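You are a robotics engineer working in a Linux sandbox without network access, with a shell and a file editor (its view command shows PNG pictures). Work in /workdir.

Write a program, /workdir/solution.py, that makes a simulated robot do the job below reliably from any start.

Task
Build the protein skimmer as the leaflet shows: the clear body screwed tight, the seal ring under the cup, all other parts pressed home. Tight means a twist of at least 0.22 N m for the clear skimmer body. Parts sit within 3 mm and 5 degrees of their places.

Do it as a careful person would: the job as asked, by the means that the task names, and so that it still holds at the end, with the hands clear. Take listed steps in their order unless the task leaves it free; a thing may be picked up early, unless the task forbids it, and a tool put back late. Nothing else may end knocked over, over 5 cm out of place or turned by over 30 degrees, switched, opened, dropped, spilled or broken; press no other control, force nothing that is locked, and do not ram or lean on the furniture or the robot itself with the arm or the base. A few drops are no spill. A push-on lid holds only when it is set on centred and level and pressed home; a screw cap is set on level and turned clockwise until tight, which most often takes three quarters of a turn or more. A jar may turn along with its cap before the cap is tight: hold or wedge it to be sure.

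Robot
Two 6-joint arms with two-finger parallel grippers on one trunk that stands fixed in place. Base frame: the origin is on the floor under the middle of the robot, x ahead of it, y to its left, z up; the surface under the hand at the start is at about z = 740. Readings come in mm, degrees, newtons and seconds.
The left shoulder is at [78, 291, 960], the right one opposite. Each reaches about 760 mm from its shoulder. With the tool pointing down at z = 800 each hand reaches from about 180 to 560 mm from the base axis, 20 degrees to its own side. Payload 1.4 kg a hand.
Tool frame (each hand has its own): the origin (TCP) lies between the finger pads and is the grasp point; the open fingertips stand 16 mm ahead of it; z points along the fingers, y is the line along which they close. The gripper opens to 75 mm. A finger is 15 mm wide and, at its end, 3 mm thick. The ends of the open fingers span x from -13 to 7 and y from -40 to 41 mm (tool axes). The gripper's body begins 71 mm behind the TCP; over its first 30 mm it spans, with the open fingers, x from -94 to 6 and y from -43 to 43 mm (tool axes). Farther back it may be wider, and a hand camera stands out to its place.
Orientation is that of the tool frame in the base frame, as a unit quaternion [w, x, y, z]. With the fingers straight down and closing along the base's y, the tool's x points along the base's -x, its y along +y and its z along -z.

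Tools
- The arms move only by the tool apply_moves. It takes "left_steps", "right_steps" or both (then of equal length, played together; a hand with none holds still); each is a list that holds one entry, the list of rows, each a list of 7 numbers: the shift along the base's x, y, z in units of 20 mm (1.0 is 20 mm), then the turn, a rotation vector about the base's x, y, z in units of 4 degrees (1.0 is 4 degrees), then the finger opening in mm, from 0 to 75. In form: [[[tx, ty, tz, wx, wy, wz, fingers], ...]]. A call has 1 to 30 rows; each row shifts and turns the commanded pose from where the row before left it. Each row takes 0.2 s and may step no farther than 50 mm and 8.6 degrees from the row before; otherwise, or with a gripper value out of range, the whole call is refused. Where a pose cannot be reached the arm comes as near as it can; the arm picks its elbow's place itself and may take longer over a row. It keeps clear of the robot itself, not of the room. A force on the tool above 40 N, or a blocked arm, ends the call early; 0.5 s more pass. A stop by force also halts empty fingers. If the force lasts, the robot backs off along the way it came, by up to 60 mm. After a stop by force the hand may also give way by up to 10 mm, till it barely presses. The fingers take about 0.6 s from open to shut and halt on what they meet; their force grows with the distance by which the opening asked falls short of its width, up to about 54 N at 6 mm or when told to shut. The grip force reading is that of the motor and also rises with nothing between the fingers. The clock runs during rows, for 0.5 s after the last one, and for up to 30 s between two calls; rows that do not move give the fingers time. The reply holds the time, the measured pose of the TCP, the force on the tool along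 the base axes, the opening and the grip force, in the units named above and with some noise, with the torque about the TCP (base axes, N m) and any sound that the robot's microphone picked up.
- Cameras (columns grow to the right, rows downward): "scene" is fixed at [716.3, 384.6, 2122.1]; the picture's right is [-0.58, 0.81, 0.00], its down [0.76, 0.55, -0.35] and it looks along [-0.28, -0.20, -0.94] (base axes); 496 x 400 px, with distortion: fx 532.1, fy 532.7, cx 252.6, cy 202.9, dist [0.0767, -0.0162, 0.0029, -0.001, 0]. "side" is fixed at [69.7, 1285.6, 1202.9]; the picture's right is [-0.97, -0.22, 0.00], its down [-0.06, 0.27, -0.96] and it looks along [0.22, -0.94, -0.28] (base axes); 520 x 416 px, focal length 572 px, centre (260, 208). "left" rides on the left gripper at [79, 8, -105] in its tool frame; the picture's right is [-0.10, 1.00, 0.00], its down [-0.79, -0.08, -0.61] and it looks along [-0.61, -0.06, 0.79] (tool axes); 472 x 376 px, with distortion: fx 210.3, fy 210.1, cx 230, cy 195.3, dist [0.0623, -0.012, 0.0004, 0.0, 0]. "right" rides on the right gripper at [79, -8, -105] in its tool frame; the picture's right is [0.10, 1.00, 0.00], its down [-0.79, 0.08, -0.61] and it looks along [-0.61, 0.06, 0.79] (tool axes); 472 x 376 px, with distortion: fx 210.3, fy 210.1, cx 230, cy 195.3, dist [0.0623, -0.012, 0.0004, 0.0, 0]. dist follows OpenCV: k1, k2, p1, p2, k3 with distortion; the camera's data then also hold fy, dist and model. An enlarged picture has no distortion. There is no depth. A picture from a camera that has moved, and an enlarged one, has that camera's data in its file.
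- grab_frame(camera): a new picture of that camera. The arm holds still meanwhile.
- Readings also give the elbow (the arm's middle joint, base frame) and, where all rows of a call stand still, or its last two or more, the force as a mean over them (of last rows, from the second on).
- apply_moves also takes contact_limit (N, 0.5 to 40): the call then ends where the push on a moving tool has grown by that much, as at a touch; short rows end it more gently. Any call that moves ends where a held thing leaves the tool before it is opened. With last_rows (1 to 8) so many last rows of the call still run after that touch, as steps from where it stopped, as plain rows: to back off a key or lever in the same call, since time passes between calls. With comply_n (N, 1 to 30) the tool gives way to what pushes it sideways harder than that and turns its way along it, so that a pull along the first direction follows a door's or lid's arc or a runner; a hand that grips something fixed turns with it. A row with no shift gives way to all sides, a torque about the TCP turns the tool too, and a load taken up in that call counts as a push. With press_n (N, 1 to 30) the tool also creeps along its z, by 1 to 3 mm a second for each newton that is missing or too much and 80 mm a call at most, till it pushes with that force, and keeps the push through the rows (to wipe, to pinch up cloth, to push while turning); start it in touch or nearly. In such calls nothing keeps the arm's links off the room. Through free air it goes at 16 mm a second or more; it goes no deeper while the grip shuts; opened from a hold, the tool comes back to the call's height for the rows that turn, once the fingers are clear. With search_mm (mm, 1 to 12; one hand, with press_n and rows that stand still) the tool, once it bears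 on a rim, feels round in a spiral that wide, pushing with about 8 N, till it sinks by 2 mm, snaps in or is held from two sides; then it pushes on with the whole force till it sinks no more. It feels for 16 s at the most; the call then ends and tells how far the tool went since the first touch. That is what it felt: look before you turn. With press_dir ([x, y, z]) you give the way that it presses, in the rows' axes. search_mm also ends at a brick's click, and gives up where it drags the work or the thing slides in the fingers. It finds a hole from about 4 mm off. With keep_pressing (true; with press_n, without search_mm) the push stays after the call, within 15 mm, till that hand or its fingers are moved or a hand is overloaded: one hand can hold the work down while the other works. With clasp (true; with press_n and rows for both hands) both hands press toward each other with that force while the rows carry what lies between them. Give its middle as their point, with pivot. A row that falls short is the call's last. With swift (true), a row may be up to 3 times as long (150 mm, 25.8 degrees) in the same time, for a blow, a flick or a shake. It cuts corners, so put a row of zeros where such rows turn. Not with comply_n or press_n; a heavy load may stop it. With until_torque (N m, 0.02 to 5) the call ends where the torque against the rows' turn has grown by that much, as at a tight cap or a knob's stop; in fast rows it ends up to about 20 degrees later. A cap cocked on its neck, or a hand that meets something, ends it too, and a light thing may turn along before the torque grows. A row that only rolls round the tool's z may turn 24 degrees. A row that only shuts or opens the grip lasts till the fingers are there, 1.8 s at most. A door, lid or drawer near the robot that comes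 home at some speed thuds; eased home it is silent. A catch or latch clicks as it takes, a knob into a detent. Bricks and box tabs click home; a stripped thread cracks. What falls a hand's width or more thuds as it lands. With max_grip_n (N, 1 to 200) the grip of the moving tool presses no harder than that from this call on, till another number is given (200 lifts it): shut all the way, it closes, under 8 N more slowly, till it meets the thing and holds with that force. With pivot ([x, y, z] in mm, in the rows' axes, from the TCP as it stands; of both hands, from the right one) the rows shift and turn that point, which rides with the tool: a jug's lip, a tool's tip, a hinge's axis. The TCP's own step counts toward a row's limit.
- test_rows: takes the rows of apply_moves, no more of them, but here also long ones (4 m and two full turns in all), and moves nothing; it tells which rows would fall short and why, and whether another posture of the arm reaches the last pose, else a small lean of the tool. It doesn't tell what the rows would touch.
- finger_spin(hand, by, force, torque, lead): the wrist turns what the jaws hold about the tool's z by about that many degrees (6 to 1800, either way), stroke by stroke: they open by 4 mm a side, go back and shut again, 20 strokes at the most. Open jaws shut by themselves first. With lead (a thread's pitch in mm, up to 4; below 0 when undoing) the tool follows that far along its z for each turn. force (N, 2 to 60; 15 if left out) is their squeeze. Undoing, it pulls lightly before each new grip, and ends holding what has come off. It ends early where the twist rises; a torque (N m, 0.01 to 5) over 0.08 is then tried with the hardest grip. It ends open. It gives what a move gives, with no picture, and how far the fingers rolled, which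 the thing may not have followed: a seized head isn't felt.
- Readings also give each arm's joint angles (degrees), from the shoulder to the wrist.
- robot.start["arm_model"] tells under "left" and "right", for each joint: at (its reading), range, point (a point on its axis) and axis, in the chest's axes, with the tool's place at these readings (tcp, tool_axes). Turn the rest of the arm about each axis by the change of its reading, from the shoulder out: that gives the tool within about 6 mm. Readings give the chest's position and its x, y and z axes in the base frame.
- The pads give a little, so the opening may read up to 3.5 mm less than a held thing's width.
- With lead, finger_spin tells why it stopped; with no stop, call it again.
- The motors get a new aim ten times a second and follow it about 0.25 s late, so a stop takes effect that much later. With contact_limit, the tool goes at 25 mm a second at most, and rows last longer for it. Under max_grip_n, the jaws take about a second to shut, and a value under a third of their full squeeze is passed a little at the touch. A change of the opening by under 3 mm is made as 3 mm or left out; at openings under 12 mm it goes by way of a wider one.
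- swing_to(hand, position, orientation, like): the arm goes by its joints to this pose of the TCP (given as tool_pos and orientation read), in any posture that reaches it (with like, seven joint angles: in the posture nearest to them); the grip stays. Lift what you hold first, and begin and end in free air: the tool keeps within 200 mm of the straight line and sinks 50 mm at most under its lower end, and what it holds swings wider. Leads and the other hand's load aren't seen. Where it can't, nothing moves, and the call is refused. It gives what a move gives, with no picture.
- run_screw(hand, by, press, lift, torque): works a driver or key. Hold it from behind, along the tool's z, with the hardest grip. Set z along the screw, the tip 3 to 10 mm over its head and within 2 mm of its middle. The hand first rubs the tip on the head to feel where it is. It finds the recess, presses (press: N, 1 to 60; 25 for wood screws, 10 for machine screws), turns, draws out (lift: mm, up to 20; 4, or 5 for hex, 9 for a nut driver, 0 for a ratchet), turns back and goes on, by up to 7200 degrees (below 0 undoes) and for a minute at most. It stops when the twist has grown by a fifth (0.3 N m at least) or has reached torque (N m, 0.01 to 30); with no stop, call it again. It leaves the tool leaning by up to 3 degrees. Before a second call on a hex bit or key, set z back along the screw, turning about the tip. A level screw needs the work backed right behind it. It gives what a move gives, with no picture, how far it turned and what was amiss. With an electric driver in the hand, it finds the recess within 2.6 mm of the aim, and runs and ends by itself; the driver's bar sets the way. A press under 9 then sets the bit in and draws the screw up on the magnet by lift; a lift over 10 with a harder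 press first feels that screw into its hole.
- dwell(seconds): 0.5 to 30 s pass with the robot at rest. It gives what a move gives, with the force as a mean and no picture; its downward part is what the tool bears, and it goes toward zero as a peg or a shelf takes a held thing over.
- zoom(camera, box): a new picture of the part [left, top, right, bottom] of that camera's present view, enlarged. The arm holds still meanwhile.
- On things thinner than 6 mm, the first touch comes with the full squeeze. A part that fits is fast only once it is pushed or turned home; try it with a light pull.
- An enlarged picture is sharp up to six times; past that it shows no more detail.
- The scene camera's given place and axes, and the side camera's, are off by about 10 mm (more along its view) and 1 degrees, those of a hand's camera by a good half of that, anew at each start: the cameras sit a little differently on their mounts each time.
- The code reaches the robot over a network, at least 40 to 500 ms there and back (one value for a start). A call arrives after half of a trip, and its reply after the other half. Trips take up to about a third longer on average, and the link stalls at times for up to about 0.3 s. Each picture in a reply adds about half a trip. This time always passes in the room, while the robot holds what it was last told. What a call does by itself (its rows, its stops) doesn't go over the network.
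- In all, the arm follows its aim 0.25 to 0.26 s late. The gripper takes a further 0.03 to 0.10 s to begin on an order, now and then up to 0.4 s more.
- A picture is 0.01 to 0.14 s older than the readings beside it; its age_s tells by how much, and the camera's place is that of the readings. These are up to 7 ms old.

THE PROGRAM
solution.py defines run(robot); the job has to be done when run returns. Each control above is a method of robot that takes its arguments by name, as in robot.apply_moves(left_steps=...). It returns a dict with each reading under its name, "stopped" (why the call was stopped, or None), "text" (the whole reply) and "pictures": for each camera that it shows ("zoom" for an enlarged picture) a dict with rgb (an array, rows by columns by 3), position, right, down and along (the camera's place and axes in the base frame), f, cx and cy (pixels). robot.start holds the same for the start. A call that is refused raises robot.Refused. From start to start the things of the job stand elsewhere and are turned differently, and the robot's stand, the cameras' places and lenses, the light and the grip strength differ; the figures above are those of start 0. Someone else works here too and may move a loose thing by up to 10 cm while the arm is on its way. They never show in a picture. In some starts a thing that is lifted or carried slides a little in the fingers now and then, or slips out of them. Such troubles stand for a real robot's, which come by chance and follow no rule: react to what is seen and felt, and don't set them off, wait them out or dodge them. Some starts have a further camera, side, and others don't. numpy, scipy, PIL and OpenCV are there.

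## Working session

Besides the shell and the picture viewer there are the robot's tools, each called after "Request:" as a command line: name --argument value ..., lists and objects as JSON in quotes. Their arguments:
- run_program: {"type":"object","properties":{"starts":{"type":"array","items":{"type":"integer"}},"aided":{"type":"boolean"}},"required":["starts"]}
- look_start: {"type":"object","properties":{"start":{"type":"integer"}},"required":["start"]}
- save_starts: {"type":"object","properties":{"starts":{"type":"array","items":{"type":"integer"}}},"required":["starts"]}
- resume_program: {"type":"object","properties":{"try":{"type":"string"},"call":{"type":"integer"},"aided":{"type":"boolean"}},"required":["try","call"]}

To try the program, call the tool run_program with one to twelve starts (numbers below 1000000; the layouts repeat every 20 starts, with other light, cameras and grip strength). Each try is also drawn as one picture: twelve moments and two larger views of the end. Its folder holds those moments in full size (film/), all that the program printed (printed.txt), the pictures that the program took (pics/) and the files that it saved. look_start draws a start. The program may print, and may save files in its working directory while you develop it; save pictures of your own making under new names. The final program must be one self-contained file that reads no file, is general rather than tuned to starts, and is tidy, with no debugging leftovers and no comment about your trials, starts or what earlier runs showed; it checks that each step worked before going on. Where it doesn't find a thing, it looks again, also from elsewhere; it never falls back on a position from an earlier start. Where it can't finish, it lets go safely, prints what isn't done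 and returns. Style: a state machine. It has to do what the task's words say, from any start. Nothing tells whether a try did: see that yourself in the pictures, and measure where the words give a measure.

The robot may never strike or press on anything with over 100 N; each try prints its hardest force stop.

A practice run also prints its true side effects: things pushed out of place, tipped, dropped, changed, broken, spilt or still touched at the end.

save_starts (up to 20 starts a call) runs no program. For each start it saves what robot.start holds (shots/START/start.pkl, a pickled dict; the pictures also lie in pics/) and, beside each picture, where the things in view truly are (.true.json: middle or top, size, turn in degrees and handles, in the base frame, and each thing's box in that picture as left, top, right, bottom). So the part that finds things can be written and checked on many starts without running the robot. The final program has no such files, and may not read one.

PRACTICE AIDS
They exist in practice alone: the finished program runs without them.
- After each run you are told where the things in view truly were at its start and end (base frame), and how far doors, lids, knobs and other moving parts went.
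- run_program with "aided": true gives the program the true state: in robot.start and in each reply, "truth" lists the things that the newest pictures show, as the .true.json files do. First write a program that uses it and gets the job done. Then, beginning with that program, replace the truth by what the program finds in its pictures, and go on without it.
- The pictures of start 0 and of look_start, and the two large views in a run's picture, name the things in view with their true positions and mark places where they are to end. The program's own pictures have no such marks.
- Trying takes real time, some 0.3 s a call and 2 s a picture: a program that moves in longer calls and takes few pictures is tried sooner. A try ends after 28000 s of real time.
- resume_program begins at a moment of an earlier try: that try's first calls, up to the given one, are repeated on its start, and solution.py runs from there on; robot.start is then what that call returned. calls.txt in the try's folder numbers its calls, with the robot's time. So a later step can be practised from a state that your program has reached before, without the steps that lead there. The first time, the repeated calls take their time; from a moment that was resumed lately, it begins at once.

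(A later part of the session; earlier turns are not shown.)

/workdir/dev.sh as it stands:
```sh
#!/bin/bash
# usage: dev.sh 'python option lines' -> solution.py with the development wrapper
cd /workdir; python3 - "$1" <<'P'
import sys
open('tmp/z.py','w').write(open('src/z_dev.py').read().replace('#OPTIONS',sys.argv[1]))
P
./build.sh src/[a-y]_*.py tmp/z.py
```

Request:
run_program --starts '[180,181,182,183,184,185,186,187,188,189,190,191]'

```text
start 180: the program ran to its end; ended at 880 s after 558 calls; force stops 0; side effects: none; picture: runs/066_start180/film.png
truly, at the start (base frame, mm): skimmer base middle [318.0, 15.0, 773.0], turned 107.0 degrees; black seal ring middle [300.0, -207.0, 761.0], turned -100.0 degrees; red bubble plate middle [460.0, 475.0, 750.0], turned 32.0 degrees; clear skimmer body middle [448.0, 303.0, 773.0], turned 153.0 degrees; collection cup middle [495.0, -257.0, 771.0], turned 131.0 degrees; red cup lid middle [540.0, -17.0, 753.0], turned 115.0 degrees; grey drain pipe middle [319.0, 405.0, 797.0], turned -96.0 degrees; red level knob middle [460.0, 125.0, 754.0], turned -117.0 degrees; blue air tube middle [285.0, -287.0, 800.0], turned -100.0 degrees; white air muffler middle [449.0, -391.0, 753.0], turned 36.0 degrees; skimmer parts holder middle [295.0, -236.0, 754.0], turned -100.0 degrees; leaflet middle [705.0, -36.0, 873.0], turned -92.0 degrees
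truly, at the end (base frame, mm): skimmer base middle [319.0, 16.0, 773.0], turned 106.0 degrees; black seal ring middle [319.0, 16.0, 893.0], turned 68.0 degrees; red bubble plate middle [319.0, 16.0, 798.0], turned -32.0 degrees; clear skimmer body middle [319.0, 16.0, 842.0], turned 13.0 degrees; collection cup middle [319.0, 16.0, 926.0], turned -179.0 degrees; red cup lid middle [319.0, 16.0, 964.0], turned 133.0 degrees; grey drain pipe middle [300.0, 82.0, 826.0], turned -59.0 degrees; red level knob middle [300.0, 82.0, 881.0], turned -36.0 degrees; blue air tube middle [337.0, -47.0, 840.0], turned -149.0 degrees; white air muffler middle [337.0, -47.0, 897.0], turned -69.0 degrees; skimmer parts holder middle [292.0, -236.0, 754.0], turned -102.0 degrees
The skimmer is built.

start 181: the program ran to its end; ended at 977 s after 646 calls; force stops 0; side effects: none; picture: runs/066_start181/film.png
truly, at the start (base frame, mm): skimmer base middle [383.0, -9.0, 773.0], turned -7.0 degrees; black seal ring middle [417.0, -209.0, 761.0], turned -72.0 degrees; red bubble plate middle [576.0, 88.0, 750.0], turned -79.0 degrees; clear skimmer body middle [412.0, 182.0, 773.0], turned -146.0 degrees; collection cup middle [380.0, -505.0, 771.0], turned 154.0 degrees; red cup lid middle [327.0, -407.0, 753.0], turned 31.0 degrees; grey drain pipe middle [575.0, 273.0, 797.0], turned -126.0 degrees; red level knob middle [567.0, -20.0, 754.0], turned 66.0 degrees; blue air tube middle [443.0, -287.0, 800.0], turned -72.0 degrees; white air muffler middle [304.0, -115.0, 753.0], turned 115.0 degrees; skimmer parts holder middle [427.0, -237.0, 754.0], turned -72.0 degrees
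truly, at the end (base frame, mm): skimmer base middle [383.0, -8.0, 773.0], turned -8.0 degrees; black seal ring middle [383.0, -8.0, 893.0], turned -43.0 degrees; red bubble plate middle [383.0, -8.0, 798.0], turned -109.0 degrees; clear skimmer body middle [383.0, -8.0, 842.0], turned -111.0 degrees; collection cup middle [383.0, -8.0, 926.0], turned -134.0 degrees; red cup lid middle [383.0, -8.0, 964.0], turned 119.0 degrees; grey drain pipe middle [450.0, -18.0, 826.0], turned 69.0 degrees; red level knob middle [450.0, -18.0, 881.0], turned 90.0 degrees; blue air tube middle [318.0, 0.0, 840.0], turned 67.0 degrees; white air muffler middle [318.0, 0.0, 897.0], turned -72.0 degrees
grasp: the body has slipped out of the fingers
reach: the body is not where it was
The skimmer is built.

start 182: the program ran to its end; ended at 1092 s after 735 calls; force stops 0; side effects: none; picture: runs/066_start182/film.png
truly, at the start (base frame, mm): skimmer base middle [290.0, 31.0, 773.0], turned -152.0 degrees; black seal ring middle [514.0, -179.0, 761.0], turned -87.0 degrees; red bubble plate middle [342.0, 233.0, 750.0], turned -143.0 degrees; clear skimmer body middle [508.0, 69.0, 773.0], turned -10.0 degrees; collection cup middle [313.0, -276.0, 771.0], turned -97.0 degrees; red cup lid middle [225.0, -289.0, 753.0], turned 105.0 degrees; grey drain pipe middle [272.0, 351.0, 797.0], turned -106.0 degrees; red level knob middle [382.0, 373.0, 754.0], turned -29.0 degrees; blue air tube middle [518.0, -261.0, 800.0], turned -87.0 degrees; white air muffler middle [198.0, -102.0, 753.0], turned -32.0 degrees; skimmer parts holder middle [516.0, -209.0, 754.0], turned -87.0 degrees
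truly, at the end (base frame, mm): skimmer base middle [290.0, 31.0, 773.0], turned -153.0 degrees; black seal ring middle [290.0, 31.0, 893.0], turned 26.0 degrees; red bubble plate middle [290.0, 31.0, 798.0], turned -174.0 degrees; clear skimmer body middle [290.0, 31.0, 842.0], turned 60.0 degrees; collection cup middle [290.0, 31.0, 926.0], turned -69.0 degrees; red cup lid middle [290.0, 31.0, 964.0], turned -149.0 degrees; grey drain pipe middle [230.0, 0.0, 826.0], turned 132.0 degrees; red level knob middle [230.0, -1.0, 881.0], turned -143.0 degrees; blue air tube middle [349.0, 62.0, 840.0], turned 163.0 degrees; white air muffler middle [349.0, 62.0, 897.0], turned -117.0 degrees
line_up: the body has slipped out of the fingers
press: the knob has not snapped in
The skimmer is built.

start 183: the program ran to its end; ended at 958 s after 598 calls; force stops 0; side effects: none; picture: runs/066_start183/film.png
truly, at the start (base frame, mm): skimmer base middle [469.0, 130.0, 773.0], turned 9.0 degrees; black seal ring middle [522.0, -171.0, 761.0], turned -92.0 degrees; red bubble plate middle [341.0, -28.0, 750.0], turned 76.0 degrees; clear skimmer body middle [649.0, 331.0, 773.0], turned 117.0 degrees; collection cup middle [463.0, -349.0, 771.0], turned 64.0 degrees; red cup lid middle [526.0, -67.0, 753.0], turned 72.0 degrees; grey drain pipe middle [364.0, 395.0, 797.0], turned -121.0 degrees; red level knob middle [443.0, -45.0, 754.0], turned 122.0 degrees; blue air tube middle [520.0, -253.0, 800.0], turned -92.0 degrees; white air muffler middle [568.0, -374.0, 753.0], turned 130.0 degrees; skimmer parts holder middle [522.0, -201.0, 754.0], turned -92.0 degrees
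truly, at the end (base frame, mm): skimmer base middle [330.0, 119.0, 773.0], turned 90.0 degrees; black seal ring middle [330.0, 119.0, 893.0], turned -13.0 degrees; red bubble plate middle [330.0, 119.0, 798.0], turned 82.0 degrees; clear skimmer body middle [330.0, 119.0, 842.0], turned 120.0 degrees; collection cup middle [330.0, 119.0, 926.0], turned 122.0 degrees; red cup lid middle [330.0, 119.0, 964.0], turned 82.0 degrees; grey drain pipe middle [330.0, 187.0, 826.0], turned -105.0 degrees; red level knob middle [330.0, 187.0, 881.0], turned 171.0 degrees; blue air tube middle [330.0, 53.0, 840.0], turned 139.0 degrees; white air muffler middle [330.0, 53.0, 897.0], turned -55.0 degrees
reach: the knob is not where it was
The skimmer is built.

start 184: the program ran to its end; ended at 836 s after 541 calls; force stops 0; side effects: none; picture: runs/066_start184/film.png
truly, at the start (base frame, mm): skimmer base middle [433.0, -98.0, 773.0], turned 140.0 degrees; black seal ring middle [568.0, -265.0, 761.0], turned -86.0 degrees; red bubble plate middle [357.0, 70.0, 750.0], turned 113.0 degrees; clear skimmer body middle [495.0, 140.0, 773.0], turned -146.0 degrees; collection cup middle [610.0, -559.0, 771.0], turned 111.0 degrees; red cup lid middle [616.0, -19.0, 753.0], turned 91.0 degrees; grey drain pipe middle [546.0, 332.0, 797.0], turned -74.0 degrees; red level knob middle [377.0, 150.0, 754.0], turned 29.0 degrees; blue air tube middle [573.0, -347.0, 800.0], turned -86.0 degrees; white air muffler middle [374.0, -437.0, 753.0], turned -169.0 degrees
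truly, at the end (base frame, mm): skimmer base middle [433.0, -98.0, 773.0], turned 140.0 degrees; black seal ring middle [433.0, -97.0, 893.0], turned -60.0 degrees; red bubble plate middle [433.0, -98.0, 798.0], turned 108.0 degrees; clear skimmer body middle [433.0, -98.0, 842.0], turned 61.0 degrees; collection cup middle [433.0, -98.0, 926.0], turned 169.0 degrees; red cup lid middle [433.0, -98.0, 964.0], turned 66.0 degrees; grey drain pipe middle [380.0, -55.0, 826.0], turned -127.0 degrees; red level knob middle [380.0, -55.0, 881.0], turned -103.0 degrees; blue air tube middle [484.0, -140.0, 840.0], turned -43.0 degrees; white air muffler middle [484.0, -140.0, 897.0], turned -82.0 degrees
The skimmer is built.

start 185: the program ran to its end; ended at 788 s after 548 calls; force stops 0; side effects: none; picture: runs/066_start185/film.png
truly, at the start (base frame, mm): skimmer base middle [441.0, 159.0, 773.0], turned -76.0 degrees; black seal ring middle [436.0, -134.0, 761.0], turned -90.0 degrees; red bubble plate middle [252.0, -52.0, 750.0], turned 145.0 degrees; clear skimmer body middle [272.0, 323.0, 773.0], turned 64.0 degrees; collection cup middle [320.0, -423.0, 771.0], turned 156.0 degrees; red cup lid middle [356.0, -4.0, 753.0], turned -119.0 degrees; grey drain pipe middle [391.0, 314.0, 797.0], turned -62.0 degrees; red level knob middle [278.0, 24.0, 754.0], turned 34.0 degrees; blue air tube middle [436.0, -216.0, 800.0], turned -90.0 degrees; white air muffler middle [339.0, -155.0, 753.0], turned -106.0 degrees; skimmer parts holder middle [436.0, -164.0, 754.0], turned -90.0 degrees; leaflet middle [690.0, 97.0, 873.0], turned -88.0 degrees
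truly, at the end (base frame, mm): skimmer base middle [286.0, 145.0, 773.0], turned 132.0 degrees; black seal ring middle [286.0, 146.0, 893.0], turned -10.0 degrees; red bubble plate middle [286.0, 145.0, 798.0], turned -178.0 degrees; clear skimmer body middle [286.0, 145.0, 842.0], turned -54.0 degrees; collection cup middle [286.0, 145.0, 926.0], turned -98.0 degrees; red cup lid middle [286.0, 145.0, 964.0], turned -122.0 degrees; grey drain pipe middle [241.0, 196.0, 826.0], turned 10.0 degrees; red level knob middle [241.0, 196.0, 881.0], turned 155.0 degrees; blue air tube middle [330.0, 96.0, 840.0], turned 162.0 degrees; white air muffler middle [330.0, 96.0, 897.0], turned -53.0 degrees
The skimmer is built.

start 186: the program ran to its end; ended at 900 s after 551 calls; force stops 0; side effects: none; picture: runs/066_start186/film.png
truly, at the start (base frame, mm): skimmer base middle [345.0, 33.0, 773.0], turned 20.0 degrees; black seal ring middle [536.0, -41.0, 761.0], turned -106.0 degrees; red bubble plate middle [493.0, 236.0, 750.0], turned -112.0 degrees; clear skimmer body middle [328.0, 257.0, 773.0], turned -17.0 degrees; collection cup middle [483.0, -254.0, 771.0], turned 136.0 degrees; red cup lid middle [275.0, -295.0, 753.0], turned 154.0 degrees; grey drain pipe middle [498.0, 501.0, 797.0], turned -115.0 degrees; red level knob middle [285.0, 170.0, 754.0], turned 5.0 degrees; blue air tube middle [514.0, -119.0, 800.0], turned -106.0 degrees; white air muffler middle [280.0, -136.0, 753.0], turned -93.0 degrees; leaflet middle [721.0, 171.0, 873.0], turned -94.0 degrees; skimmer parts holder middle [528.0, -69.0, 754.0], turned -106.0 degrees
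truly, at the end (base frame, mm): skimmer base middle [345.0, 33.0, 773.0], turned 20.0 degrees; black seal ring middle [345.0, 33.0, 893.0], turned -48.0 degrees; red bubble plate middle [345.0, 33.0, 798.0], turned -152.0 degrees; clear skimmer body middle [345.0, 33.0, 842.0], turned 109.0 degrees; collection cup middle [345.0, 33.0, 926.0], turned -173.0 degrees; red cup lid middle [345.0, 33.0, 964.0], turned -86.0 degrees; grey drain pipe middle [409.0, 56.0, 826.0], turned 170.0 degrees; red level knob middle [409.0, 56.0, 881.0], turned 55.0 degrees; blue air tube middle [283.0, 11.0, 840.0], turned 118.0 degrees; white air muffler middle [283.0, 11.0, 897.0], turned -71.0 degrees
The skimmer is built.

start 187: the program ran to its end; ended at 1077 s after 669 calls; force stops 0; side effects: none; picture: runs/066_start187/film.png
truly, at the start (base frame, mm): skimmer base middle [538.0, -93.0, 773.0], turned 78.0 degrees; black seal ring middle [468.0, -274.0, 761.0], turned -97.0 degrees; red bubble plate middle [358.0, 89.0, 750.0], turned -72.0 degrees; clear skimmer body middle [508.0, 171.0, 773.0], turned -61.0 degrees; collection cup middle [350.0, -509.0, 771.0], turned -16.0 degrees; red cup lid middle [332.0, -18.0, 753.0], turned 70.0 degrees; grey drain pipe middle [634.0, 226.0, 797.0], turned -99.0 degrees; red level knob middle [409.0, -109.0, 754.0], turned -94.0 degrees; blue air tube middle [458.0, -355.0, 800.0], turned -97.0 degrees; white air muffler middle [530.0, -429.0, 753.0], turned -104.0 degrees; skimmer parts holder middle [465.0, -304.0, 754.0], turned -97.0 degrees
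truly, at the end (base frame, mm): skimmer base middle [317.0, -160.0, 773.0], turned 89.0 degrees; black seal ring middle [317.0, -161.0, 893.0], turned -56.0 degrees; red bubble plate middle [317.0, -160.0, 798.0], turned -28.0 degrees; clear skimmer body middle [317.0, -160.0, 842.0], turned -76.0 degrees; collection cup middle [317.0, -160.0, 926.0], turned 7.0 degrees; red cup lid middle [317.0, -160.0, 964.0], turned 51.0 degrees; grey drain pipe middle [318.0, -92.0, 826.0], turned -179.0 degrees; red level knob middle [318.0, -92.0, 881.0], turned -132.0 degrees; blue air tube middle [317.0, -226.0, 840.0], turned -150.0 degrees; white air muffler middle [317.0, -226.0, 897.0], turned -84.0 degrees
reach: the body is not where it was
line_up: the cup has slipped out of the fingers
The skimmer is built.

start 188: the program ran to its end; ended at 903 s after 646 calls; force stops 0; side effects: none; picture: runs/066_start188/film.png
truly, at the start (base frame, mm): skimmer base middle [444.0, 5.0, 773.0], turned -67.0 degrees; black seal ring middle [358.0, -266.0, 761.0], turned -56.0 degrees; red bubble plate middle [267.0, -131.0, 750.0], turned -11.0 degrees; clear skimmer body middle [606.0, 386.0, 773.0], turned -140.0 degrees; collection cup middle [580.0, -488.0, 771.0], turned 150.0 degrees; red cup lid middle [305.0, 45.0, 753.0], turned -116.0 degrees; grey drain pipe middle [521.0, 224.0, 797.0], turned -57.0 degrees; red level knob middle [454.0, 315.0, 754.0], turned 175.0 degrees; blue air tube middle [404.0, -333.0, 800.0], turned -56.0 degrees; white air muffler middle [572.0, -110.0, 753.0], turned -112.0 degrees; skimmer parts holder middle [374.0, -290.0, 754.0], turned -56.0 degrees
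truly, at the end (base frame, mm): skimmer base middle [425.0, -94.0, 773.0], turned 109.0 degrees; black seal ring middle [426.0, -93.0, 893.0], turned -53.0 degrees; red bubble plate middle [425.0, -94.0, 798.0], turned -41.0 degrees; clear skimmer body middle [425.0, -94.0, 842.0], turned 94.0 degrees; collection cup middle [425.0, -94.0, 926.0], turned -158.0 degrees; red cup lid middle [425.0, -94.0, 964.0], turned -149.0 degrees; grey drain pipe middle [403.0, -30.0, 826.0], turned -73.0 degrees; red level knob middle [403.0, -30.0, 881.0], turned -121.0 degrees; blue air tube middle [447.0, -156.0, 840.0], turned -141.0 degrees; white air muffler middle [447.0, -156.0, 897.0], turned -86.0 degrees; skimmer parts holder middle [373.0, -291.0, 754.0], turned -57.0 degrees
reach: the base is not where it was
The skimmer is built.

start 189: the program ran to its end; ended at 911 s after 647 calls; force stops 0; side effects: none; picture: runs/066_start189/film.png
truly, at the start (base frame, mm): skimmer base middle [349.0, -31.0, 773.0], turned -24.0 degrees; black seal ring middle [346.0, -223.0, 761.0], turned -67.0 degrees; red bubble plate middle [403.0, 416.0, 750.0], turned 123.0 degrees; clear skimmer body middle [530.0, 255.0, 773.0], turned 51.0 degrees; collection cup middle [393.0, -452.0, 771.0], turned 1.0 degrees; red cup lid middle [523.0, -191.0, 753.0], turned 82.0 degrees; grey drain pipe middle [312.0, 308.0, 797.0], turned -102.0 degrees; red level knob middle [196.0, 15.0, 754.0], turned -162.0 degrees; blue air tube middle [378.0, -298.0, 800.0], turned -67.0 degrees; white air muffler middle [236.0, -390.0, 753.0], turned -15.0 degrees; skimmer parts holder middle [358.0, -250.0, 754.0], turned -67.0 degrees; leaflet middle [693.0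, -136.0, 873.0], turned -95.0 degrees
truly, at the end (base frame, mm): skimmer base middle [285.0, -37.0, 773.0], turned 75.0 degrees; black seal ring middle [285.0, -37.0, 893.0], turned 13.0 degrees; red bubble plate middle [285.0, -37.0, 798.0], turned 59.0 degrees; clear skimmer body middle [285.0, -37.0, 842.0], turned 46.0 degrees; collection cup middle [285.0, -37.0, 926.0], turned 77.0 degrees; red cup lid middle [285.0, -37.0, 964.0], turned 118.0 degrees; grey drain pipe middle [302.0, 29.0, 826.0], turned -87.0 degrees; red level knob middle [302.0, 29.0, 881.0], turned -148.0 degrees; blue air tube middle [268.0, -101.0, 840.0], turned -103.0 degrees; white air muffler middle [268.0, -101.0, 897.0], turned 101.0 degrees; skimmer parts holder middle [356.0, -250.0, 754.0], turned -69.0 degrees; purple rock middle [319.0, 846.0, 765.0], turned -5.0 degrees
reach: the right arm was stopped: out of reach
reach: the knob is not where it was
The skimmer is built.

start 190: the program ran to its end; ended at 834 s after 607 calls; force stops 0; side effects: none; picture: runs/066_start190/film.png
truly, at the start (base frame, mm): skimmer base middle [409.0, -75.0, 773.0], turned -127.0 degrees; black seal ring middle [325.0, -251.0, 761.0], turned -88.0 degrees; red bubble plate middle [217.0, -47.0, 750.0], turned 4.0 degrees; clear skimmer body middle [262.0, 459.0, 773.0], turned 108.0 degrees; collection cup middle [441.0, -506.0, 771.0], turned -138.0 degrees; red cup lid middle [227.0, -377.0, 753.0], turned -73.0 degrees; grey drain pipe middle [307.0, 341.0, 797.0], turned -52.0 degrees; red level knob middle [403.0, 102.0, 754.0], turned 49.0 degrees; blue air tube middle [328.0, -332.0, 800.0], turned -88.0 degrees; white air muffler middle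 [330.0, -411.0, 753.0], turned 18.0 degrees; skimmer parts holder middle [326.0, -280.0, 754.0], turned -88.0 degrees
truly, at the end (base frame, mm): skimmer base middle [298.0, -93.0, 773.0], turned 76.0 degrees; black seal ring middle [298.0, -93.0, 893.0], turned -44.0 degrees; red bubble plate middle [298.0, -93.0, 798.0], turned -40.0 degrees; clear skimmer body middle [298.0, -93.0, 842.0], turned 61.0 degrees; collection cup middle [298.0, -93.0, 926.0], turned -66.0 degrees; red cup lid middle [298.0, -93.0, 964.0], turned 58.0 degrees; grey drain pipe middle [315.0, -27.0, 826.0], turned -54.0 degrees; red level knob middle [315.0, -27.0, 881.0], turned 99.0 degrees; blue air tube middle [281.0, -157.0, 840.0], turned -119.0 degrees; white air muffler middle [281.0, -157.0, 897.0], turned -60.0 degrees; skimmer parts holder middle [324.0, -279.0, 754.0], turned -89.0 degrees
reach: the base is not where it was
The skimmer is built.

start 191: the program ran to its end; ended at 892 s after 612 calls; force stops 0; side effects: none; picture: runs/066_start191/film.png
truly, at the start (base frame, mm): skimmer base middle [455.0, 78.0, 773.0], turned -30.0 degrees; black seal ring middle [485.0, -93.0, 761.0], turned -83.0 degrees; red bubble plate middle [435.0, 440.0, 750.0], turned -144.0 degrees; clear skimmer body middle [413.0, 273.0, 773.0], turned -147.0 degrees; collection cup middle [364.0, -126.0, 771.0], turned -42.0 degrees; red cup lid middle [660.0, -309.0, 753.0], turned 70.0 degrees; grey drain pipe middle [523.0, 380.0, 797.0], turned -59.0 degrees; red level knob middle [607.0, 42.0, 754.0], turned 3.0 degrees; blue air tube middle [495.0, -174.0, 800.0], turned -83.0 degrees; white air muffler middle [505.0, -320.0, 753.0], turned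 -110.0 degrees; skimmer parts holder middle [489.0, -123.0, 754.0], turned -83.0 degrees
truly, at the end (base frame, mm): skimmer base middle [330.0, 43.0, 773.0], turned 89.0 degrees; black seal ring middle [330.0, 43.0, 893.0], turned -32.0 degrees; red bubble plate middle [330.0, 43.0, 798.0], turned 156.0 degrees; clear skimmer body middle [330.0, 43.0, 842.0], turned -161.0 degrees; collection cup middle [330.0, 43.0, 926.0], turned -40.0 degrees; red cup lid middle [330.0, 43.0, 963.0], turned 122.0 degrees; grey drain pipe middle [332.0, 111.0, 826.0], turned -135.0 degrees; red level knob middle [332.0, 111.0, 881.0], turned -36.0 degrees; blue air tube middle [329.0, -23.0, 840.0], turned -98.0 degrees; white air muffler middle [329.0, -23.0, 897.0], turned -51.0 degrees
grasp: the base has slipped out of the fingers
The skimmer is built.
```

View /workdir/runs/066_start187/film.png

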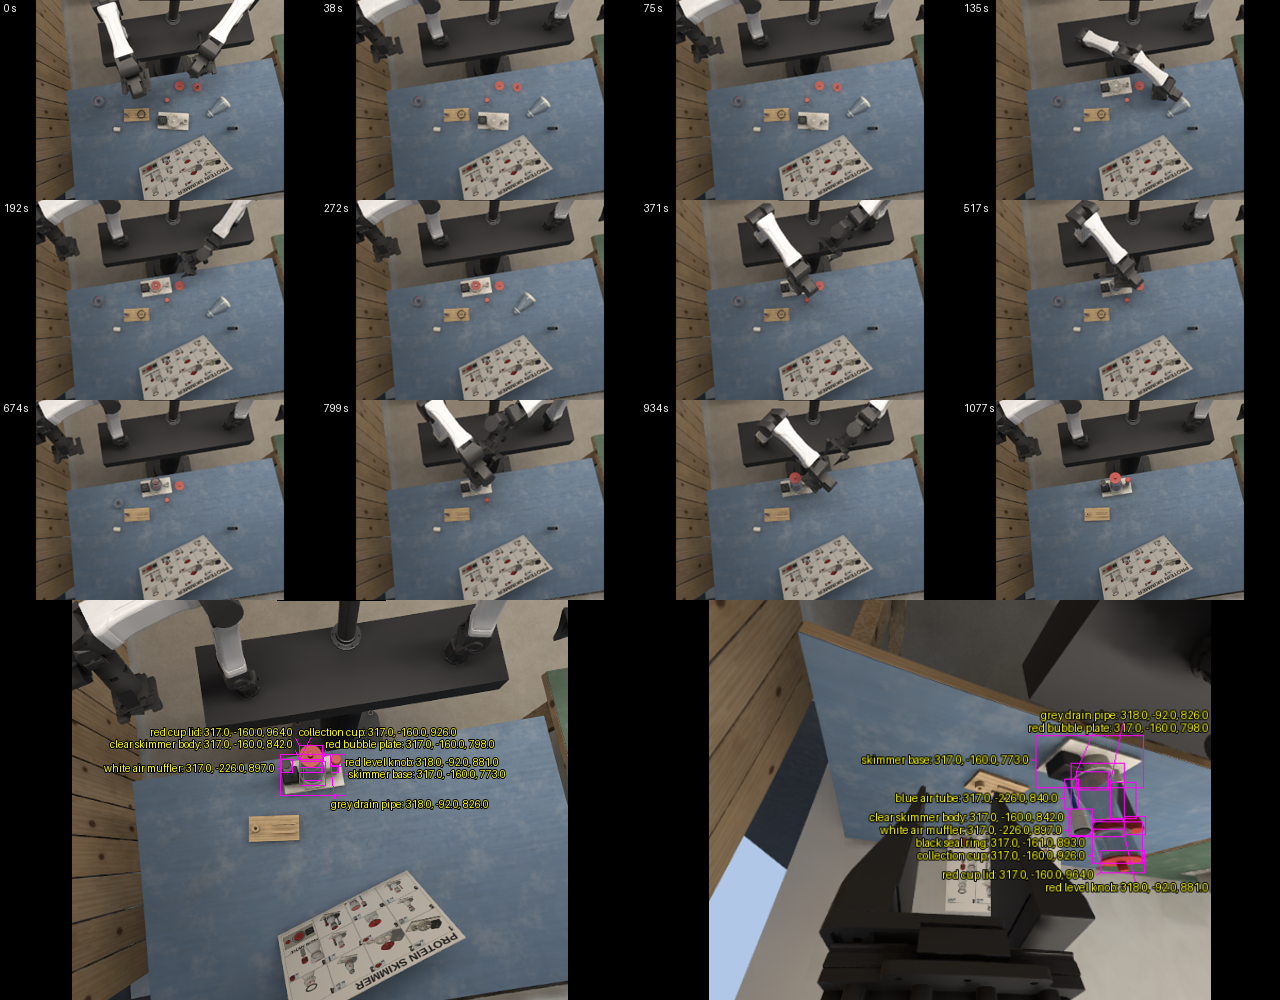

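```bash
cd /workdir && ls runs/066_start182 && sed -n 1,5p runs/066_start182/calls.txt | cut -c1-300; grep -v "zoom\|grab" runs/066_start182/calls.txt | sed -n 60,66p | cut -c1-400
```

```text
calls.txt
film
film.png
pics
printed.txt
solution.py
1 3.3 s apply_moves
2 4.1 s swing_to
3 6.3 s apply_moves
4 7.2 s swing_to
5 7.4 s zoom
125 192.0 s apply_moves
128 194.8 s apply_moves
129 197.0 s apply_moves
130 198.9 s apply_moves
131 199.9 s apply_moves
132 201.2 s apply_moves
133 203.4 s apply_moves
```

```bash
cd /workdir && cp solution.py tmp/final_066.py && ./dev.sh 'pass'
```

```text
(no output)
```

Request:
run_program --starts '[182,189]' --aided true

```text
start 182: the program ran to its end; ended at 855 s after 587 calls; force stops 0; side effects: none; picture: runs/067_start182/film.png
truly, at the start (base frame, mm): skimmer base middle [290.0, 31.0, 773.0], turned -152.0 degrees; black seal ring middle [514.0, -179.0, 761.0], turned -87.0 degrees; red bubble plate middle [342.0, 233.0, 750.0], turned -143.0 degrees; clear skimmer body middle [508.0, 69.0, 773.0], turned -10.0 degrees; collection cup middle [313.0, -276.0, 771.0], turned -97.0 degrees; red cup lid middle [225.0, -289.0, 753.0], turned 105.0 degrees; grey drain pipe middle [272.0, 351.0, 797.0], turned -106.0 degrees; red level knob middle [382.0, 373.0, 754.0], turned -29.0 degrees; blue air tube middle [518.0, -261.0, 800.0], turned -87.0 degrees; white air muffler middle [198.0, -102.0, 753.0], turned -32.0 degrees; skimmer parts holder middle [516.0, -209.0, 754.0], turned -87.0 degrees
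truly, at the end (base frame, mm): skimmer base middle [291.0, 31.0, 773.0], turned -153.0 degrees; black seal ring middle [291.0, 31.0, 893.0], turned 28.0 degrees; red bubble plate middle [291.0, 31.0, 798.0], turned -175.0 degrees; clear skimmer body middle [291.0, 31.0, 842.0], turned -168.0 degrees; collection cup middle [291.0, 31.0, 926.0], turned -51.0 degrees; red cup lid middle [291.0, 31.0, 964.0], turned 75.0 degrees; grey drain pipe middle [230.0, 0.0, 826.0], turned 147.0 degrees; red level knob middle [230.0, 0.0, 881.0], turned -141.0 degrees; blue air tube middle [349.0, 61.0, 840.0], turned 163.0 degrees; white air muffler middle [349.0, 61.0, 897.0], turned -117.0 degrees
[587] The skimmer is built.
wall 832 cpu 81 calls 587

start 189: the program ran to its end; ended at 909 s after 646 calls; force stops 0; side effects: none; picture: runs/067_start189/film.png
truly, at the start (base frame, mm): skimmer base middle [349.0, -31.0, 773.0], turned -24.0 degrees; black seal ring middle [346.0, -223.0, 761.0], turned -67.0 degrees; red bubble plate middle [403.0, 416.0, 750.0], turned 123.0 degrees; clear skimmer body middle [530.0, 255.0, 773.0], turned 51.0 degrees; collection cup middle [393.0, -452.0, 771.0], turned 1.0 degrees; red cup lid middle [523.0, -191.0, 753.0], turned 82.0 degrees; grey drain pipe middle [312.0, 308.0, 797.0], turned -102.0 degrees; red level knob middle [196.0, 15.0, 754.0], turned -162.0 degrees; blue air tube middle [378.0, -298.0, 800.0], turned -67.0 degrees; white air muffler middle [236.0, -390.0, 753.0], turned -15.0 degrees; skimmer parts holder middle [358.0, -250.0, 754.0], turned -67.0 degrees; leaflet middle [693.0, -136.0, 873.0], turned -95.0 degrees
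truly, at the end (base frame, mm): skimmer base middle [286.0, -36.0, 773.0], turned 76.0 degrees; black seal ring middle [286.0, -37.0, 893.0], turned 15.0 degrees; red bubble plate middle [286.0, -36.0, 798.0], turned 59.0 degrees; clear skimmer body middle [286.0, -36.0, 842.0], turned -66.0 degrees; collection cup middle [286.0, -36.0, 926.0], turned 73.0 degrees; red cup lid middle [286.0, -36.0, 964.0], turned 114.0 degrees; grey drain pipe middle [303.0, 30.0, 826.0], turned -87.0 degrees; red level knob middle [303.0, 30.0, 881.0], turned 180.0 degrees; blue air tube middle [270.0, -100.0, 840.0], turned -104.0 degrees; white air muffler middle [270.0, -100.0, 897.0], turned 86.0 degrees; skimmer parts holder middle [355.0, -249.0, 754.0], turned -69.0 degrees; purple rock middle [319.0, 846.0, 765.0], turned -5.0 degrees
[171] reach: the body is not where it was
[497] reach: the right arm was stopped: out of reach
[646] The skimmer is built.
wall 891 cpu 105 calls 646
```

```bash
cd /workdir && cp tmp/final_066.py solution.py && cat tr.sh; ./tr.sh 067_start189 488 512 | cut -c1-260; cat src/g_arm.py
```

```text
#!/bin/bash
# tr.sh run from to [grep -v pattern]
awk -v a=$2 -v b=$3 '{n=substr($1,2)+0} n>=a&&n<=b' runs/$1/trace.txt | grep -v -E "${4:-zzzz}" | sed -E 's/ +/ /g; s/\[ /[/g; s/ \]/]/g; s/ wall [0-9]+ cpu [0-9]+//; s/ ~ apply//; s/ o look/ o/; s/ o glance/ g/; s/ o examine/ x/; s/\.00\b//g; s/ t[0-9]+ / /; s/[a-z]+-(; |$)//g; s/\.([],]| )/\1/g; s/\.0([],])/\1/g' | awk '/^\[[0-9]+\] misfit/{printf " m%s", substr($0,index($0,"misfit")+6); next} {printf "%s%s", (NR>1?"\n":""), substr($0,1,200)} END{print ""}'
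[488] o right base 0.94/1/276/0.4; pipe 0.96/1/46/0.3
[488] truth [303, 30, 826] 0 -87 [768, 883] base [286, -36, 773] 76 0
[488] == choose pipe left [0.08 0.19 0.06]
[488] == reach knob right [108.93 -127.63 0.1]
[489] l 17 [150.2 524.4 1022.3] F [0.5 1.8 1.4] M [0.03 0.08 0.07] w 36.40 0.20 
[490] r 22 [204.7 29 860.7] F [0.5 2.4 0.9] M [-0.05 0 0.03] w 45 0 
[491] g right body 0.74/0/47/0.8; base 0.74/1/161/1.0; cup 0.74/0/32/0.4; ring 0.92/6/35/1.0; knob 0.88/0/37/0.2; 
[492] o right knob 0.98/3/209/1.4
[493] r 1 [204 28 820.1] F [-0.2 1.6 1.6] M [-0.04 -0.01 -0.03] w 45 0 
[494] o right knob 0.96/2/235/1.5
[495] r 8 [201.8 24.7 799.3] F [0.7 1.9 1.8] M [-0.07 0.03 0.02] w 45 0 
[496] o right knob 0.94/2/230/1.1
[497] r 8 [200.8 24.1 796] F [-0.3 -0.1 1.2] M [-0.01 -0.01 0.06] w 45 0.10 ["right hand out of reach, approached as far as the arm can: row 5 (row 5: the arm would meet the robot's body; short by 3.0
[497] reach: the right arm was stopped: out of reach
[497] truth [196, 15, 754] 0 -162 [740, 767] base [286, -36, 773] 76 0
[497] == recover knob right [108.6 -127.41 0.01]
[498] ~ swing r 0 [200.6 23.2 796.4] F [1.2 1.1 -0.4] M [0.03 -0.02 0.03] w 45 0.10 
[498] truth [196, 15, 754] 0 -162 [740, 767] base [286, -36, 773] 76 0
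[498] == get_clear knob right [108.6 -127.41 0.01]
[499] r 2 [200.5 23.2 796.4] F [1 0.8 -0.6] M [0 0 0] w 45 0.10 
[500] r 8 [204.4 23.5 840.1] F [-1.2 0.4 -1.4] M [0.02 -0.06 0] w 45 0 
[500] truth [196, 15, 754] 0 -162 [740, 767] base [286, -36, 773] 76 0
[500] == survey knob right [108.6 -127.41 0.01]
[501] r 27 [149.3 -519.3 1018.1] F [0.7 -2.4 1.3] M [-0.02 0.05 0] w 45 0 
[502] x scene leaflet 1/2/302/6.2
[503] x scene base 0.84/0/328/0.2
[504] x scene holder 0.90/0/244/1.6
[505] x scene tube 0.91/0/90/0.1
[506] x scene muffler 0.92/0/110/0.1
[507] x scene knob 0.89/0/85/1.6
[507] truth [196, 15, 754] 0 -162 [740, 767] base [286, -36, 773] 76 0
[507] == explore knob right [108.99 -127.38 0.03]
[507] truth [196, 15, 754] 0 -162 [740, 767] base [286, -36, 773] 76 0
[507] == choose knob right [108.99 -127.38 0.03]
[507] == reach knob left [108.99 -127.38 0.03]
[508] l 15 [209.5 38.3 844.7] F [-2.1 -0.1 1.2] M [0.06 -0.03 -0.01] w 44.40 0.10 
[509] g left body 0.82/0/42/1.3; base 0.72/1/138/1.9; pipe 0.82/0/50/0.5; holder 0.82/0/28/0.2; ring 0.68/1/30/0.5; knob 0.74/0/29/0.1; 
[510] o left knob 1/0/154/0.3
[511] l 1 [211.1 36.4 804.8] F [-2.3 -0.1 1.7] M [0.07 0.04 0.03] w 44.40 0 
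[512] o left knob 1/0/152/0.7
# ------------------------------------------------------------------ moving an arm


class Trouble(Exception):
    """A step did not go as it should."""


class Letdown(Trouble):
    """Trouble which suggests that a part is not where it is thought to be."""

    def __init__(self, part, message):
        super().__init__(message)
        self.part = part


def reported_pose(reply, side):
    return pose(reply[side + "_tool_pos"], Rotation.from_quat(np.roll(reply[side + "_orientation"], -1)).as_matrix())


class Friction:
    """Learns how far each joint stays behind its command: a bias, and a band on either side of it."""
    SCATTER = vec(0.07, 0.12, 0.15, 0.13, 0.1, 0.12) * DEG

    def __init__(self):
        self.values = np.c_[np.zeros(6), vec(0.2, 0.45, 0.65, 0.5, 0.3, 0.3) * DEG]
        self.P = np.tile(np.diag([0.6, 0.2]) ** 2, (6, 1, 1)) * DEG ** 2

    def lag(self, sense):
        return self.values[:, 0] + sense * self.values[:, 1]

    def forget(self, change):
        """Bias and band change with the posture."""
        self.P += np.diag([0.3, 0.1]) ** 2 * DEG ** 2 * min(1.0, np.abs(change).max())

    def learn(self, sense, shortfall):
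        H = np.c_[np.ones(6), sense]
        self.P[:, 0, 0] += (0.4 * self.SCATTER) ** 2
        PH = np.einsum("jab,jb->ja", self.P, H)
        K = PH / ((PH * H).sum(1) + self.SCATTER ** 2)[:, None]
        self.values += K * shortfall[:, None]
        self.values[:, 1] = np.maximum(self.values[:, 1], 0.1 * DEG)
        self.P -= K[:, :, None] * PH[:, None]


class Arm:
    """One arm. It is steered joint by joint, so that friction and softness can be allowed for."""
    STIFFNESS = vec(80, 80, 80, 16, 10, 10) * 1000  # N mm for a radian
    LINK_BALLS = 11  # the last of its spheres, which fill the links

    def __init__(self, robot, belief, side):
        self.robot, self.side = robot, side
        self.sign = 1 if side == "left" else -1
        self.command = reported_pose(robot.start, side)
        self.command_known = False
        self.linkage = Linkage(belief, side, joints(side, self.command))
        self.fingers = Part(belief, "fingers")
        self.fingers.put(self.T, self.linkage)
        self.friction, self.sense = Friction(), np.zeros(6)
        self.opening, self.held, self.held_width = 75.0, None, 0.0
        self.heard = ""
        self.read(robot.start)

    @property
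    def T(self):
        return self.linkage.T

    @property
    def q(self):
        return self.linkage.q

    @property
    def weight(self):
        return WEIGHTS.get(self.held.name, 0.0) if self.held else 0.0

    @property
    def overhang(self):
        """How far the fingertips, with a little to spare, stand out below the held part."""
        return max(0.0, 1 - at(inv(self.held.local), FINGER_END)[:, 2].min())

    def read(self, reply):
        q = joints(self.side, reported_pose(reply, self.side))
        self.friction.forget(q - self.q)
        self.linkage.advance(q)
        self.width = reply[self.side + "_width"]
        self.torque = np.array(reply[self.side + "_ft_torque"])
        self.fingers.shape = finger_shape(self.width)

    def balls(self, q, opening=None, laden=True):
        """Spheres that fill the arm, and what it holds, at some joint readings: centres and radii."""
        T, points, axes = self.linkage.chain(q)
        hand = hand_balls(round(self.width if opening is None else opening))
        if self.held and laden:
            load = skin(self.held.name)
            hand = np.vstack([hand, np.c_[at(self.held.local, load[:, :3]), load[:, 3]]])
        shoulder, elbow, knuckle, wrist = (points[..., k, :] for k in (1, 2, 3, 4))
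        motor = wrist + 0.2 * (knuckle - wrist)
        links = [(shoulder + s * (elbow - shoulder), 50) for s in (0.4, 0.7, 1.0)]
        links += [(elbow + s * (knuckle - elbow), 58 - 18 * s) for s in (0.2, 0.4, 0.6, 0.8, 1.0)]
        links += [(wrist, 38), (motor + 50 * axes[..., 4, :], 35), (motor + 78 * axes[..., 4, :], 35)]
        centres = np.concatenate([at(T, hand[:, :3]), np.stack([centre for centre, _ in links], -2)], -2)
        return centres, np.r_[hand[:, 3], [radius for _, radius in links]]

    def bulk(self, q=None):
        """The arm as a thing in the way."""
        return Thing([Balls(*self.balls(self.q if q is None else q))], np.eye(4))

    def send(self, commands, stride=45.0, **options):
        """Plays commanded joint angles as rows, each at most `stride` long."""
        poses, last = [], joints(self.side, self.command)
        for q in np.clip(commands, JOINT_LOW + 0.4 * DEG, JOINT_HIGH - 0.4 * DEG):
            for n in itertools.count(1):
                steps = forward(self.side, np.linspace(last, q, n + 1))
                distance, angle = gap(steps[:-1], steps[1:])
                if distance.max() < stride and angle.max() < min(8.0, 2 + stride / 5) * DEG:
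                    break
            poses += list(steps[1:])
            last = q
        for first in range(0, len(poses), 30):
            rows = []
            for T in poses[first:first + 30]:
                twist = twist_between(self.command, T, self.command[:3, 3])
                rows.append([*(twist[:3] / 20).tolist(), *(twist[3:] / (4 * DEG)).tolist(), self.opening])
                self.command = T
            self.follow_up(self.robot.apply_moves(**{self.side + "_steps": [rows]}, **options), options)

    def follow_up(self, reply, options):
        """Takes in the reply to a move, and raises Trouble where it ended in a way that was not asked for."""
        self.read(reply)
        self.heard += reply.get("heard", "")
        short = "out of reach" in reply["text"]
        if reply["stopped"] or short or "press_n" in options:
            self.command, self.command_known = forward(self.side, self.lead(self.q, 0)), False
        if self.held and self.width < self.held_width - 0.4 * min(self.held_width, 12):
            self.lose()
        stopped = reply["stopped"] or ""
        harmless = "search_mm" in options or "left the tool" in stopped and not self.held
        if short or stopped and not harmless:
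            raise Trouble(f"the {self.side} arm was stopped: {stopped or 'out of reach'}")

    def lose(self):
        part, self.held = self.held, None
        part.forget()
        part.rest = None
        raise Trouble(f"the {part.name} has slipped out of the fingers")

    def pin_command(self):
        """Makes the commanded pose known again, by commanding it outright; if that is refused, it can wait."""
        if not self.command_known:
            quaternion = np.roll(Rotation.from_matrix(self.command[:3, :3]).as_quat(), 1)
            with contextlib.suppress(self.robot.Refused):
                self.follow_up(self.robot.swing_to(
                    hand=self.side, position=self.command[:3, 3].tolist(), orientation=quaternion.tolist()), {})
                self.command_known = True

    def travel(self, route):
        """Goes through free air by way of some joint readings, with a short halt at each."""
        self.send([self.lead(q, 0) for q in route for _ in range(2)][:-1], 32.0 if self.held else 45.0)
        self.sense = np.zeros(6)
        self.pin_command()

    def grip(self, opening):
        self.opening = float(opening)
        self.send([joints(self.side, self.command)] * 2)
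        self.pin_command()

    def yield_to(self, q, force, point):
        """How far the commands must lie beyond the joints for the tool to press on a point with a force."""
        _, points, axes = self.linkage.chain(q)
        return cross(axes, point - points) @ force / self.STIFFNESS

    def lead(self, q, sense):
        """The command that brings the joints to q, against their friction and the weight of what is held."""
        command = q + self.friction.lag(sense)
        if self.weight:
            centre = at(self.linkage.chain(q)[0] @ self.held.local, middle(self.held.name))
            command += self.yield_to(q, self.weight * EZ, centre)
        return command

    def trace(self, poses, force=np.zeros(3), point=np.zeros(3)):
        """Takes the tool through true poses, one a row, pressing on a point with a force."""
        commands, last = [], self.q
        for q, force in zip(self.linkage.solve(np.array(poses)), np.broadcast_to(force, (len(poses), 3))):
            moves = np.abs(q - last) > 0.12 * DEG
            self.sense, last = np.where(moves, np.sign(q - last), self.sense), np.where(moves, q, last)
            commands.append(self.lead(q, self.sense) + self.yield_to(q, force, point))
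        self.send(commands)

    def glide(self, goal, step):
        """Takes the tool straight to a true pose."""
        distance, angle = gap(self.T, goal)
        n = max(1, math.ceil(distance / step), math.ceil(angle / (step / 3 * DEG)))
        self.trace([blend(self.T, goal, k / n) for k in range(1, n + 1)])

    def miss(self, goal, point, onward):
        """How far the tool is off a pose at a point: across a direction, with its turn added, and along it."""
        twist = twist_between(self.T, goal, point)
        return vec(norm(cross(twist[:3], onward)) + 0.4 * norm(twist[3:]) / DEG, abs(twist[:3] @ onward))

    def settle(self, goal, point, onward, tolerance, tries=3):
        """Eases the tool into a pose, with each joint at the edge of its friction, ready to go onward."""
        q = self.linkage.solve(goal)
        run_up = q - self.linkage.solve(shifted(goal, -4 * onward))
        self.sense = np.where(run_up < 0, -1.0, 1.0)
        run_up = self.sense * np.maximum(np.abs(run_up), 0.3 * DEG)
        unspoilt = copy.deepcopy(self.friction)
        for _ in range(tries):
            back, ahead = self.lead(q - run_up, -self.sense), self.lead(q, self.sense)
            self.send([back + s * (ahead - back) for s in (0, 0, 0.3, 0.55, 0.72, 0.85, 0.94, 1)])
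            self.friction.learn(self.sense, q - self.q)
            if (self.miss(goal, point, onward) < tolerance).all():
                return
        if tries > 2 and self.miss(goal, point, onward).max() > 4.5:  # it is held up by more than friction
            self.friction = unspoilt
```

```bash
cd /workdir && ls runs/066_start182/pics | grep -c png; ls runs/066_start182/pics | grep png | tail -150 | tr '\n' ' ' | sed 's/.png//g' | cut -c1-1500; cat tmp/pics.py; awk '$1>=560 && $1<=665{printf "%s:%s ", $1, substr($4,1,1)}' runs/066_start182/calls.txt; grep -h "has not snapped" runs/*/printed.txt | wc -l; grep -l "has not snapped" runs/*/printed.txt
```

```text
308
425_zoom 426_zoom 427_zoom 430_right 431_zoom 433_zoom 435_zoom 438_zoom 441_zoom 443_zoom 444_zoom 446_left 447_zoom 449_zoom 453_zoom 454_zoom 462_zoom 463_zoom 464_zoom 465_zoom 468_right 469_zoom 471_zoom 475_zoom 478_zoom 481_zoom 483_zoom 484_zoom 486_left 487_zoom 488_zoom 492_zoom 493_zoom 495_zoom 496_zoom 506_zoom 507_zoom 508_zoom 509_zoom 512_left 513_zoom 515_zoom 518_zoom 524_zoom 528_zoom 532_zoom 535_zoom 537_zoom 538_left 546_zoom 548_left 549_zoom 551_zoom 553_zoom 556_zoom 559_zoom 561_zoom 562_zoom 564_right 565_zoom 566_zoom 569_zoom 570_zoom 575_zoom 576_zoom 579_zoom 580_zoom 583_zoom 584_zoom 588_zoom 589_zoom 593_zoom 594_zoom 596_zoom 597_zoom 600_zoom 601_zoom 611_zoom 612_zoom 613_zoom 614_zoom 617_left 618_zoom 620_zoom 623_zoom 628_zoom 631_zoom 634_zoom 635_zoom 637_right 638_zoom 639_zoom 643_zoom 644_zoom 646_zoom 647_zoom 660_zoom 661_zoom 662_zoom 663_zoom 664_zoom 665_zoom 668_left 669_zoom 671_zoom 674_zoom 677_zoom 689_zoom 690_zoom 693_zoom 696_zoom 699_zoom 704_zoom 706_zoom 707_zoom 709_left 710_zoom 711_zoom 715_zoom 716_zoom 723_zoom 724_zoom 725_zoom 726_zoom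 729_right 730_zoom 732_zoom 735_zoom 740_zoom 743_zoom 745_zoom 746_right 752_zoom 754_right 755_zoom 757_zoom 759_zoom 762_zoom 765_zoom 767_zoom 768_zoom 770_left 771_zoom 772_zoom 775_zoom 776_zoom 786_zoom 787_zoom 788_zoom 789_zoom 
import sys,glob,cv2,numpy as np,os
run=sys.argv[1]; ims=[]
for c in sys.argv[2:]:
    f=[x for x in glob.glob(f'/workdir/runs/{run}/pics/{int(c):03d}_*.png')]
    im=cv2.resize(cv2.imread(f[0]),(400,320)) if f else np.zeros((320,400,3),np.uint8)
    cv2.putText(im,c,(4,16),0,.6,(0,255,255),2); ims.append(im)
n=int(os.environ.get('COLS',4))
while len(ims)%n: ims.append(ims[0]*0)
cv2.imwrite('/workdir/tmp/a.png',np.vstack([np.hstack(ims[i:i+n]) for i in range(0,len(ims),n)]))
560:z 561:z 562:z 563:z 564:a 565:a 566:g 567:z 568:a 569:z 570:a 571:a 572:z 573:a 574:a 575:a 576:a 577:z 578:a 579:a 580:z 581:a 582:z 583:z 584:a 585:g 586:z 587:z 588:a 589:a 590:a 591:z 592:z 593:a 594:z 595:z 596:a 597:a 598:a 599:a 600:a 601:a 602:a 603:a 604:a 605:a 606:a 607:a 608:z 609:z 610:z 611:z 612:z 613:z 614:a 615:g 616:z 617:a 618:z 619:a 620:a 621:z 622:a 623:a 624:z 625:a 626:a 627:a 628:a 629:a 630:a 631:a 632:a 633:a 634:a 635:a 636:z 637:z 638:a 639:a 640:z 641:a 642:a 643:z 644:a 645:a 646:z 647:a 648:a 649:a 650:z 651:a 652:z 653:z 654:a 655:g 656:z 657:z 658:a 659:a 660:a 661:z 662:z 663:a 664:a 665:a 7
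runs/025_start14/printed.txt
runs/066_start182/printed.txt
```

```bash
cd /workdir && python3 tmp/pics.py 066_start182 643 646 647 660 661 662 663 664 665 674 677 689 690 693 696 699
```

```text
(no output)
```

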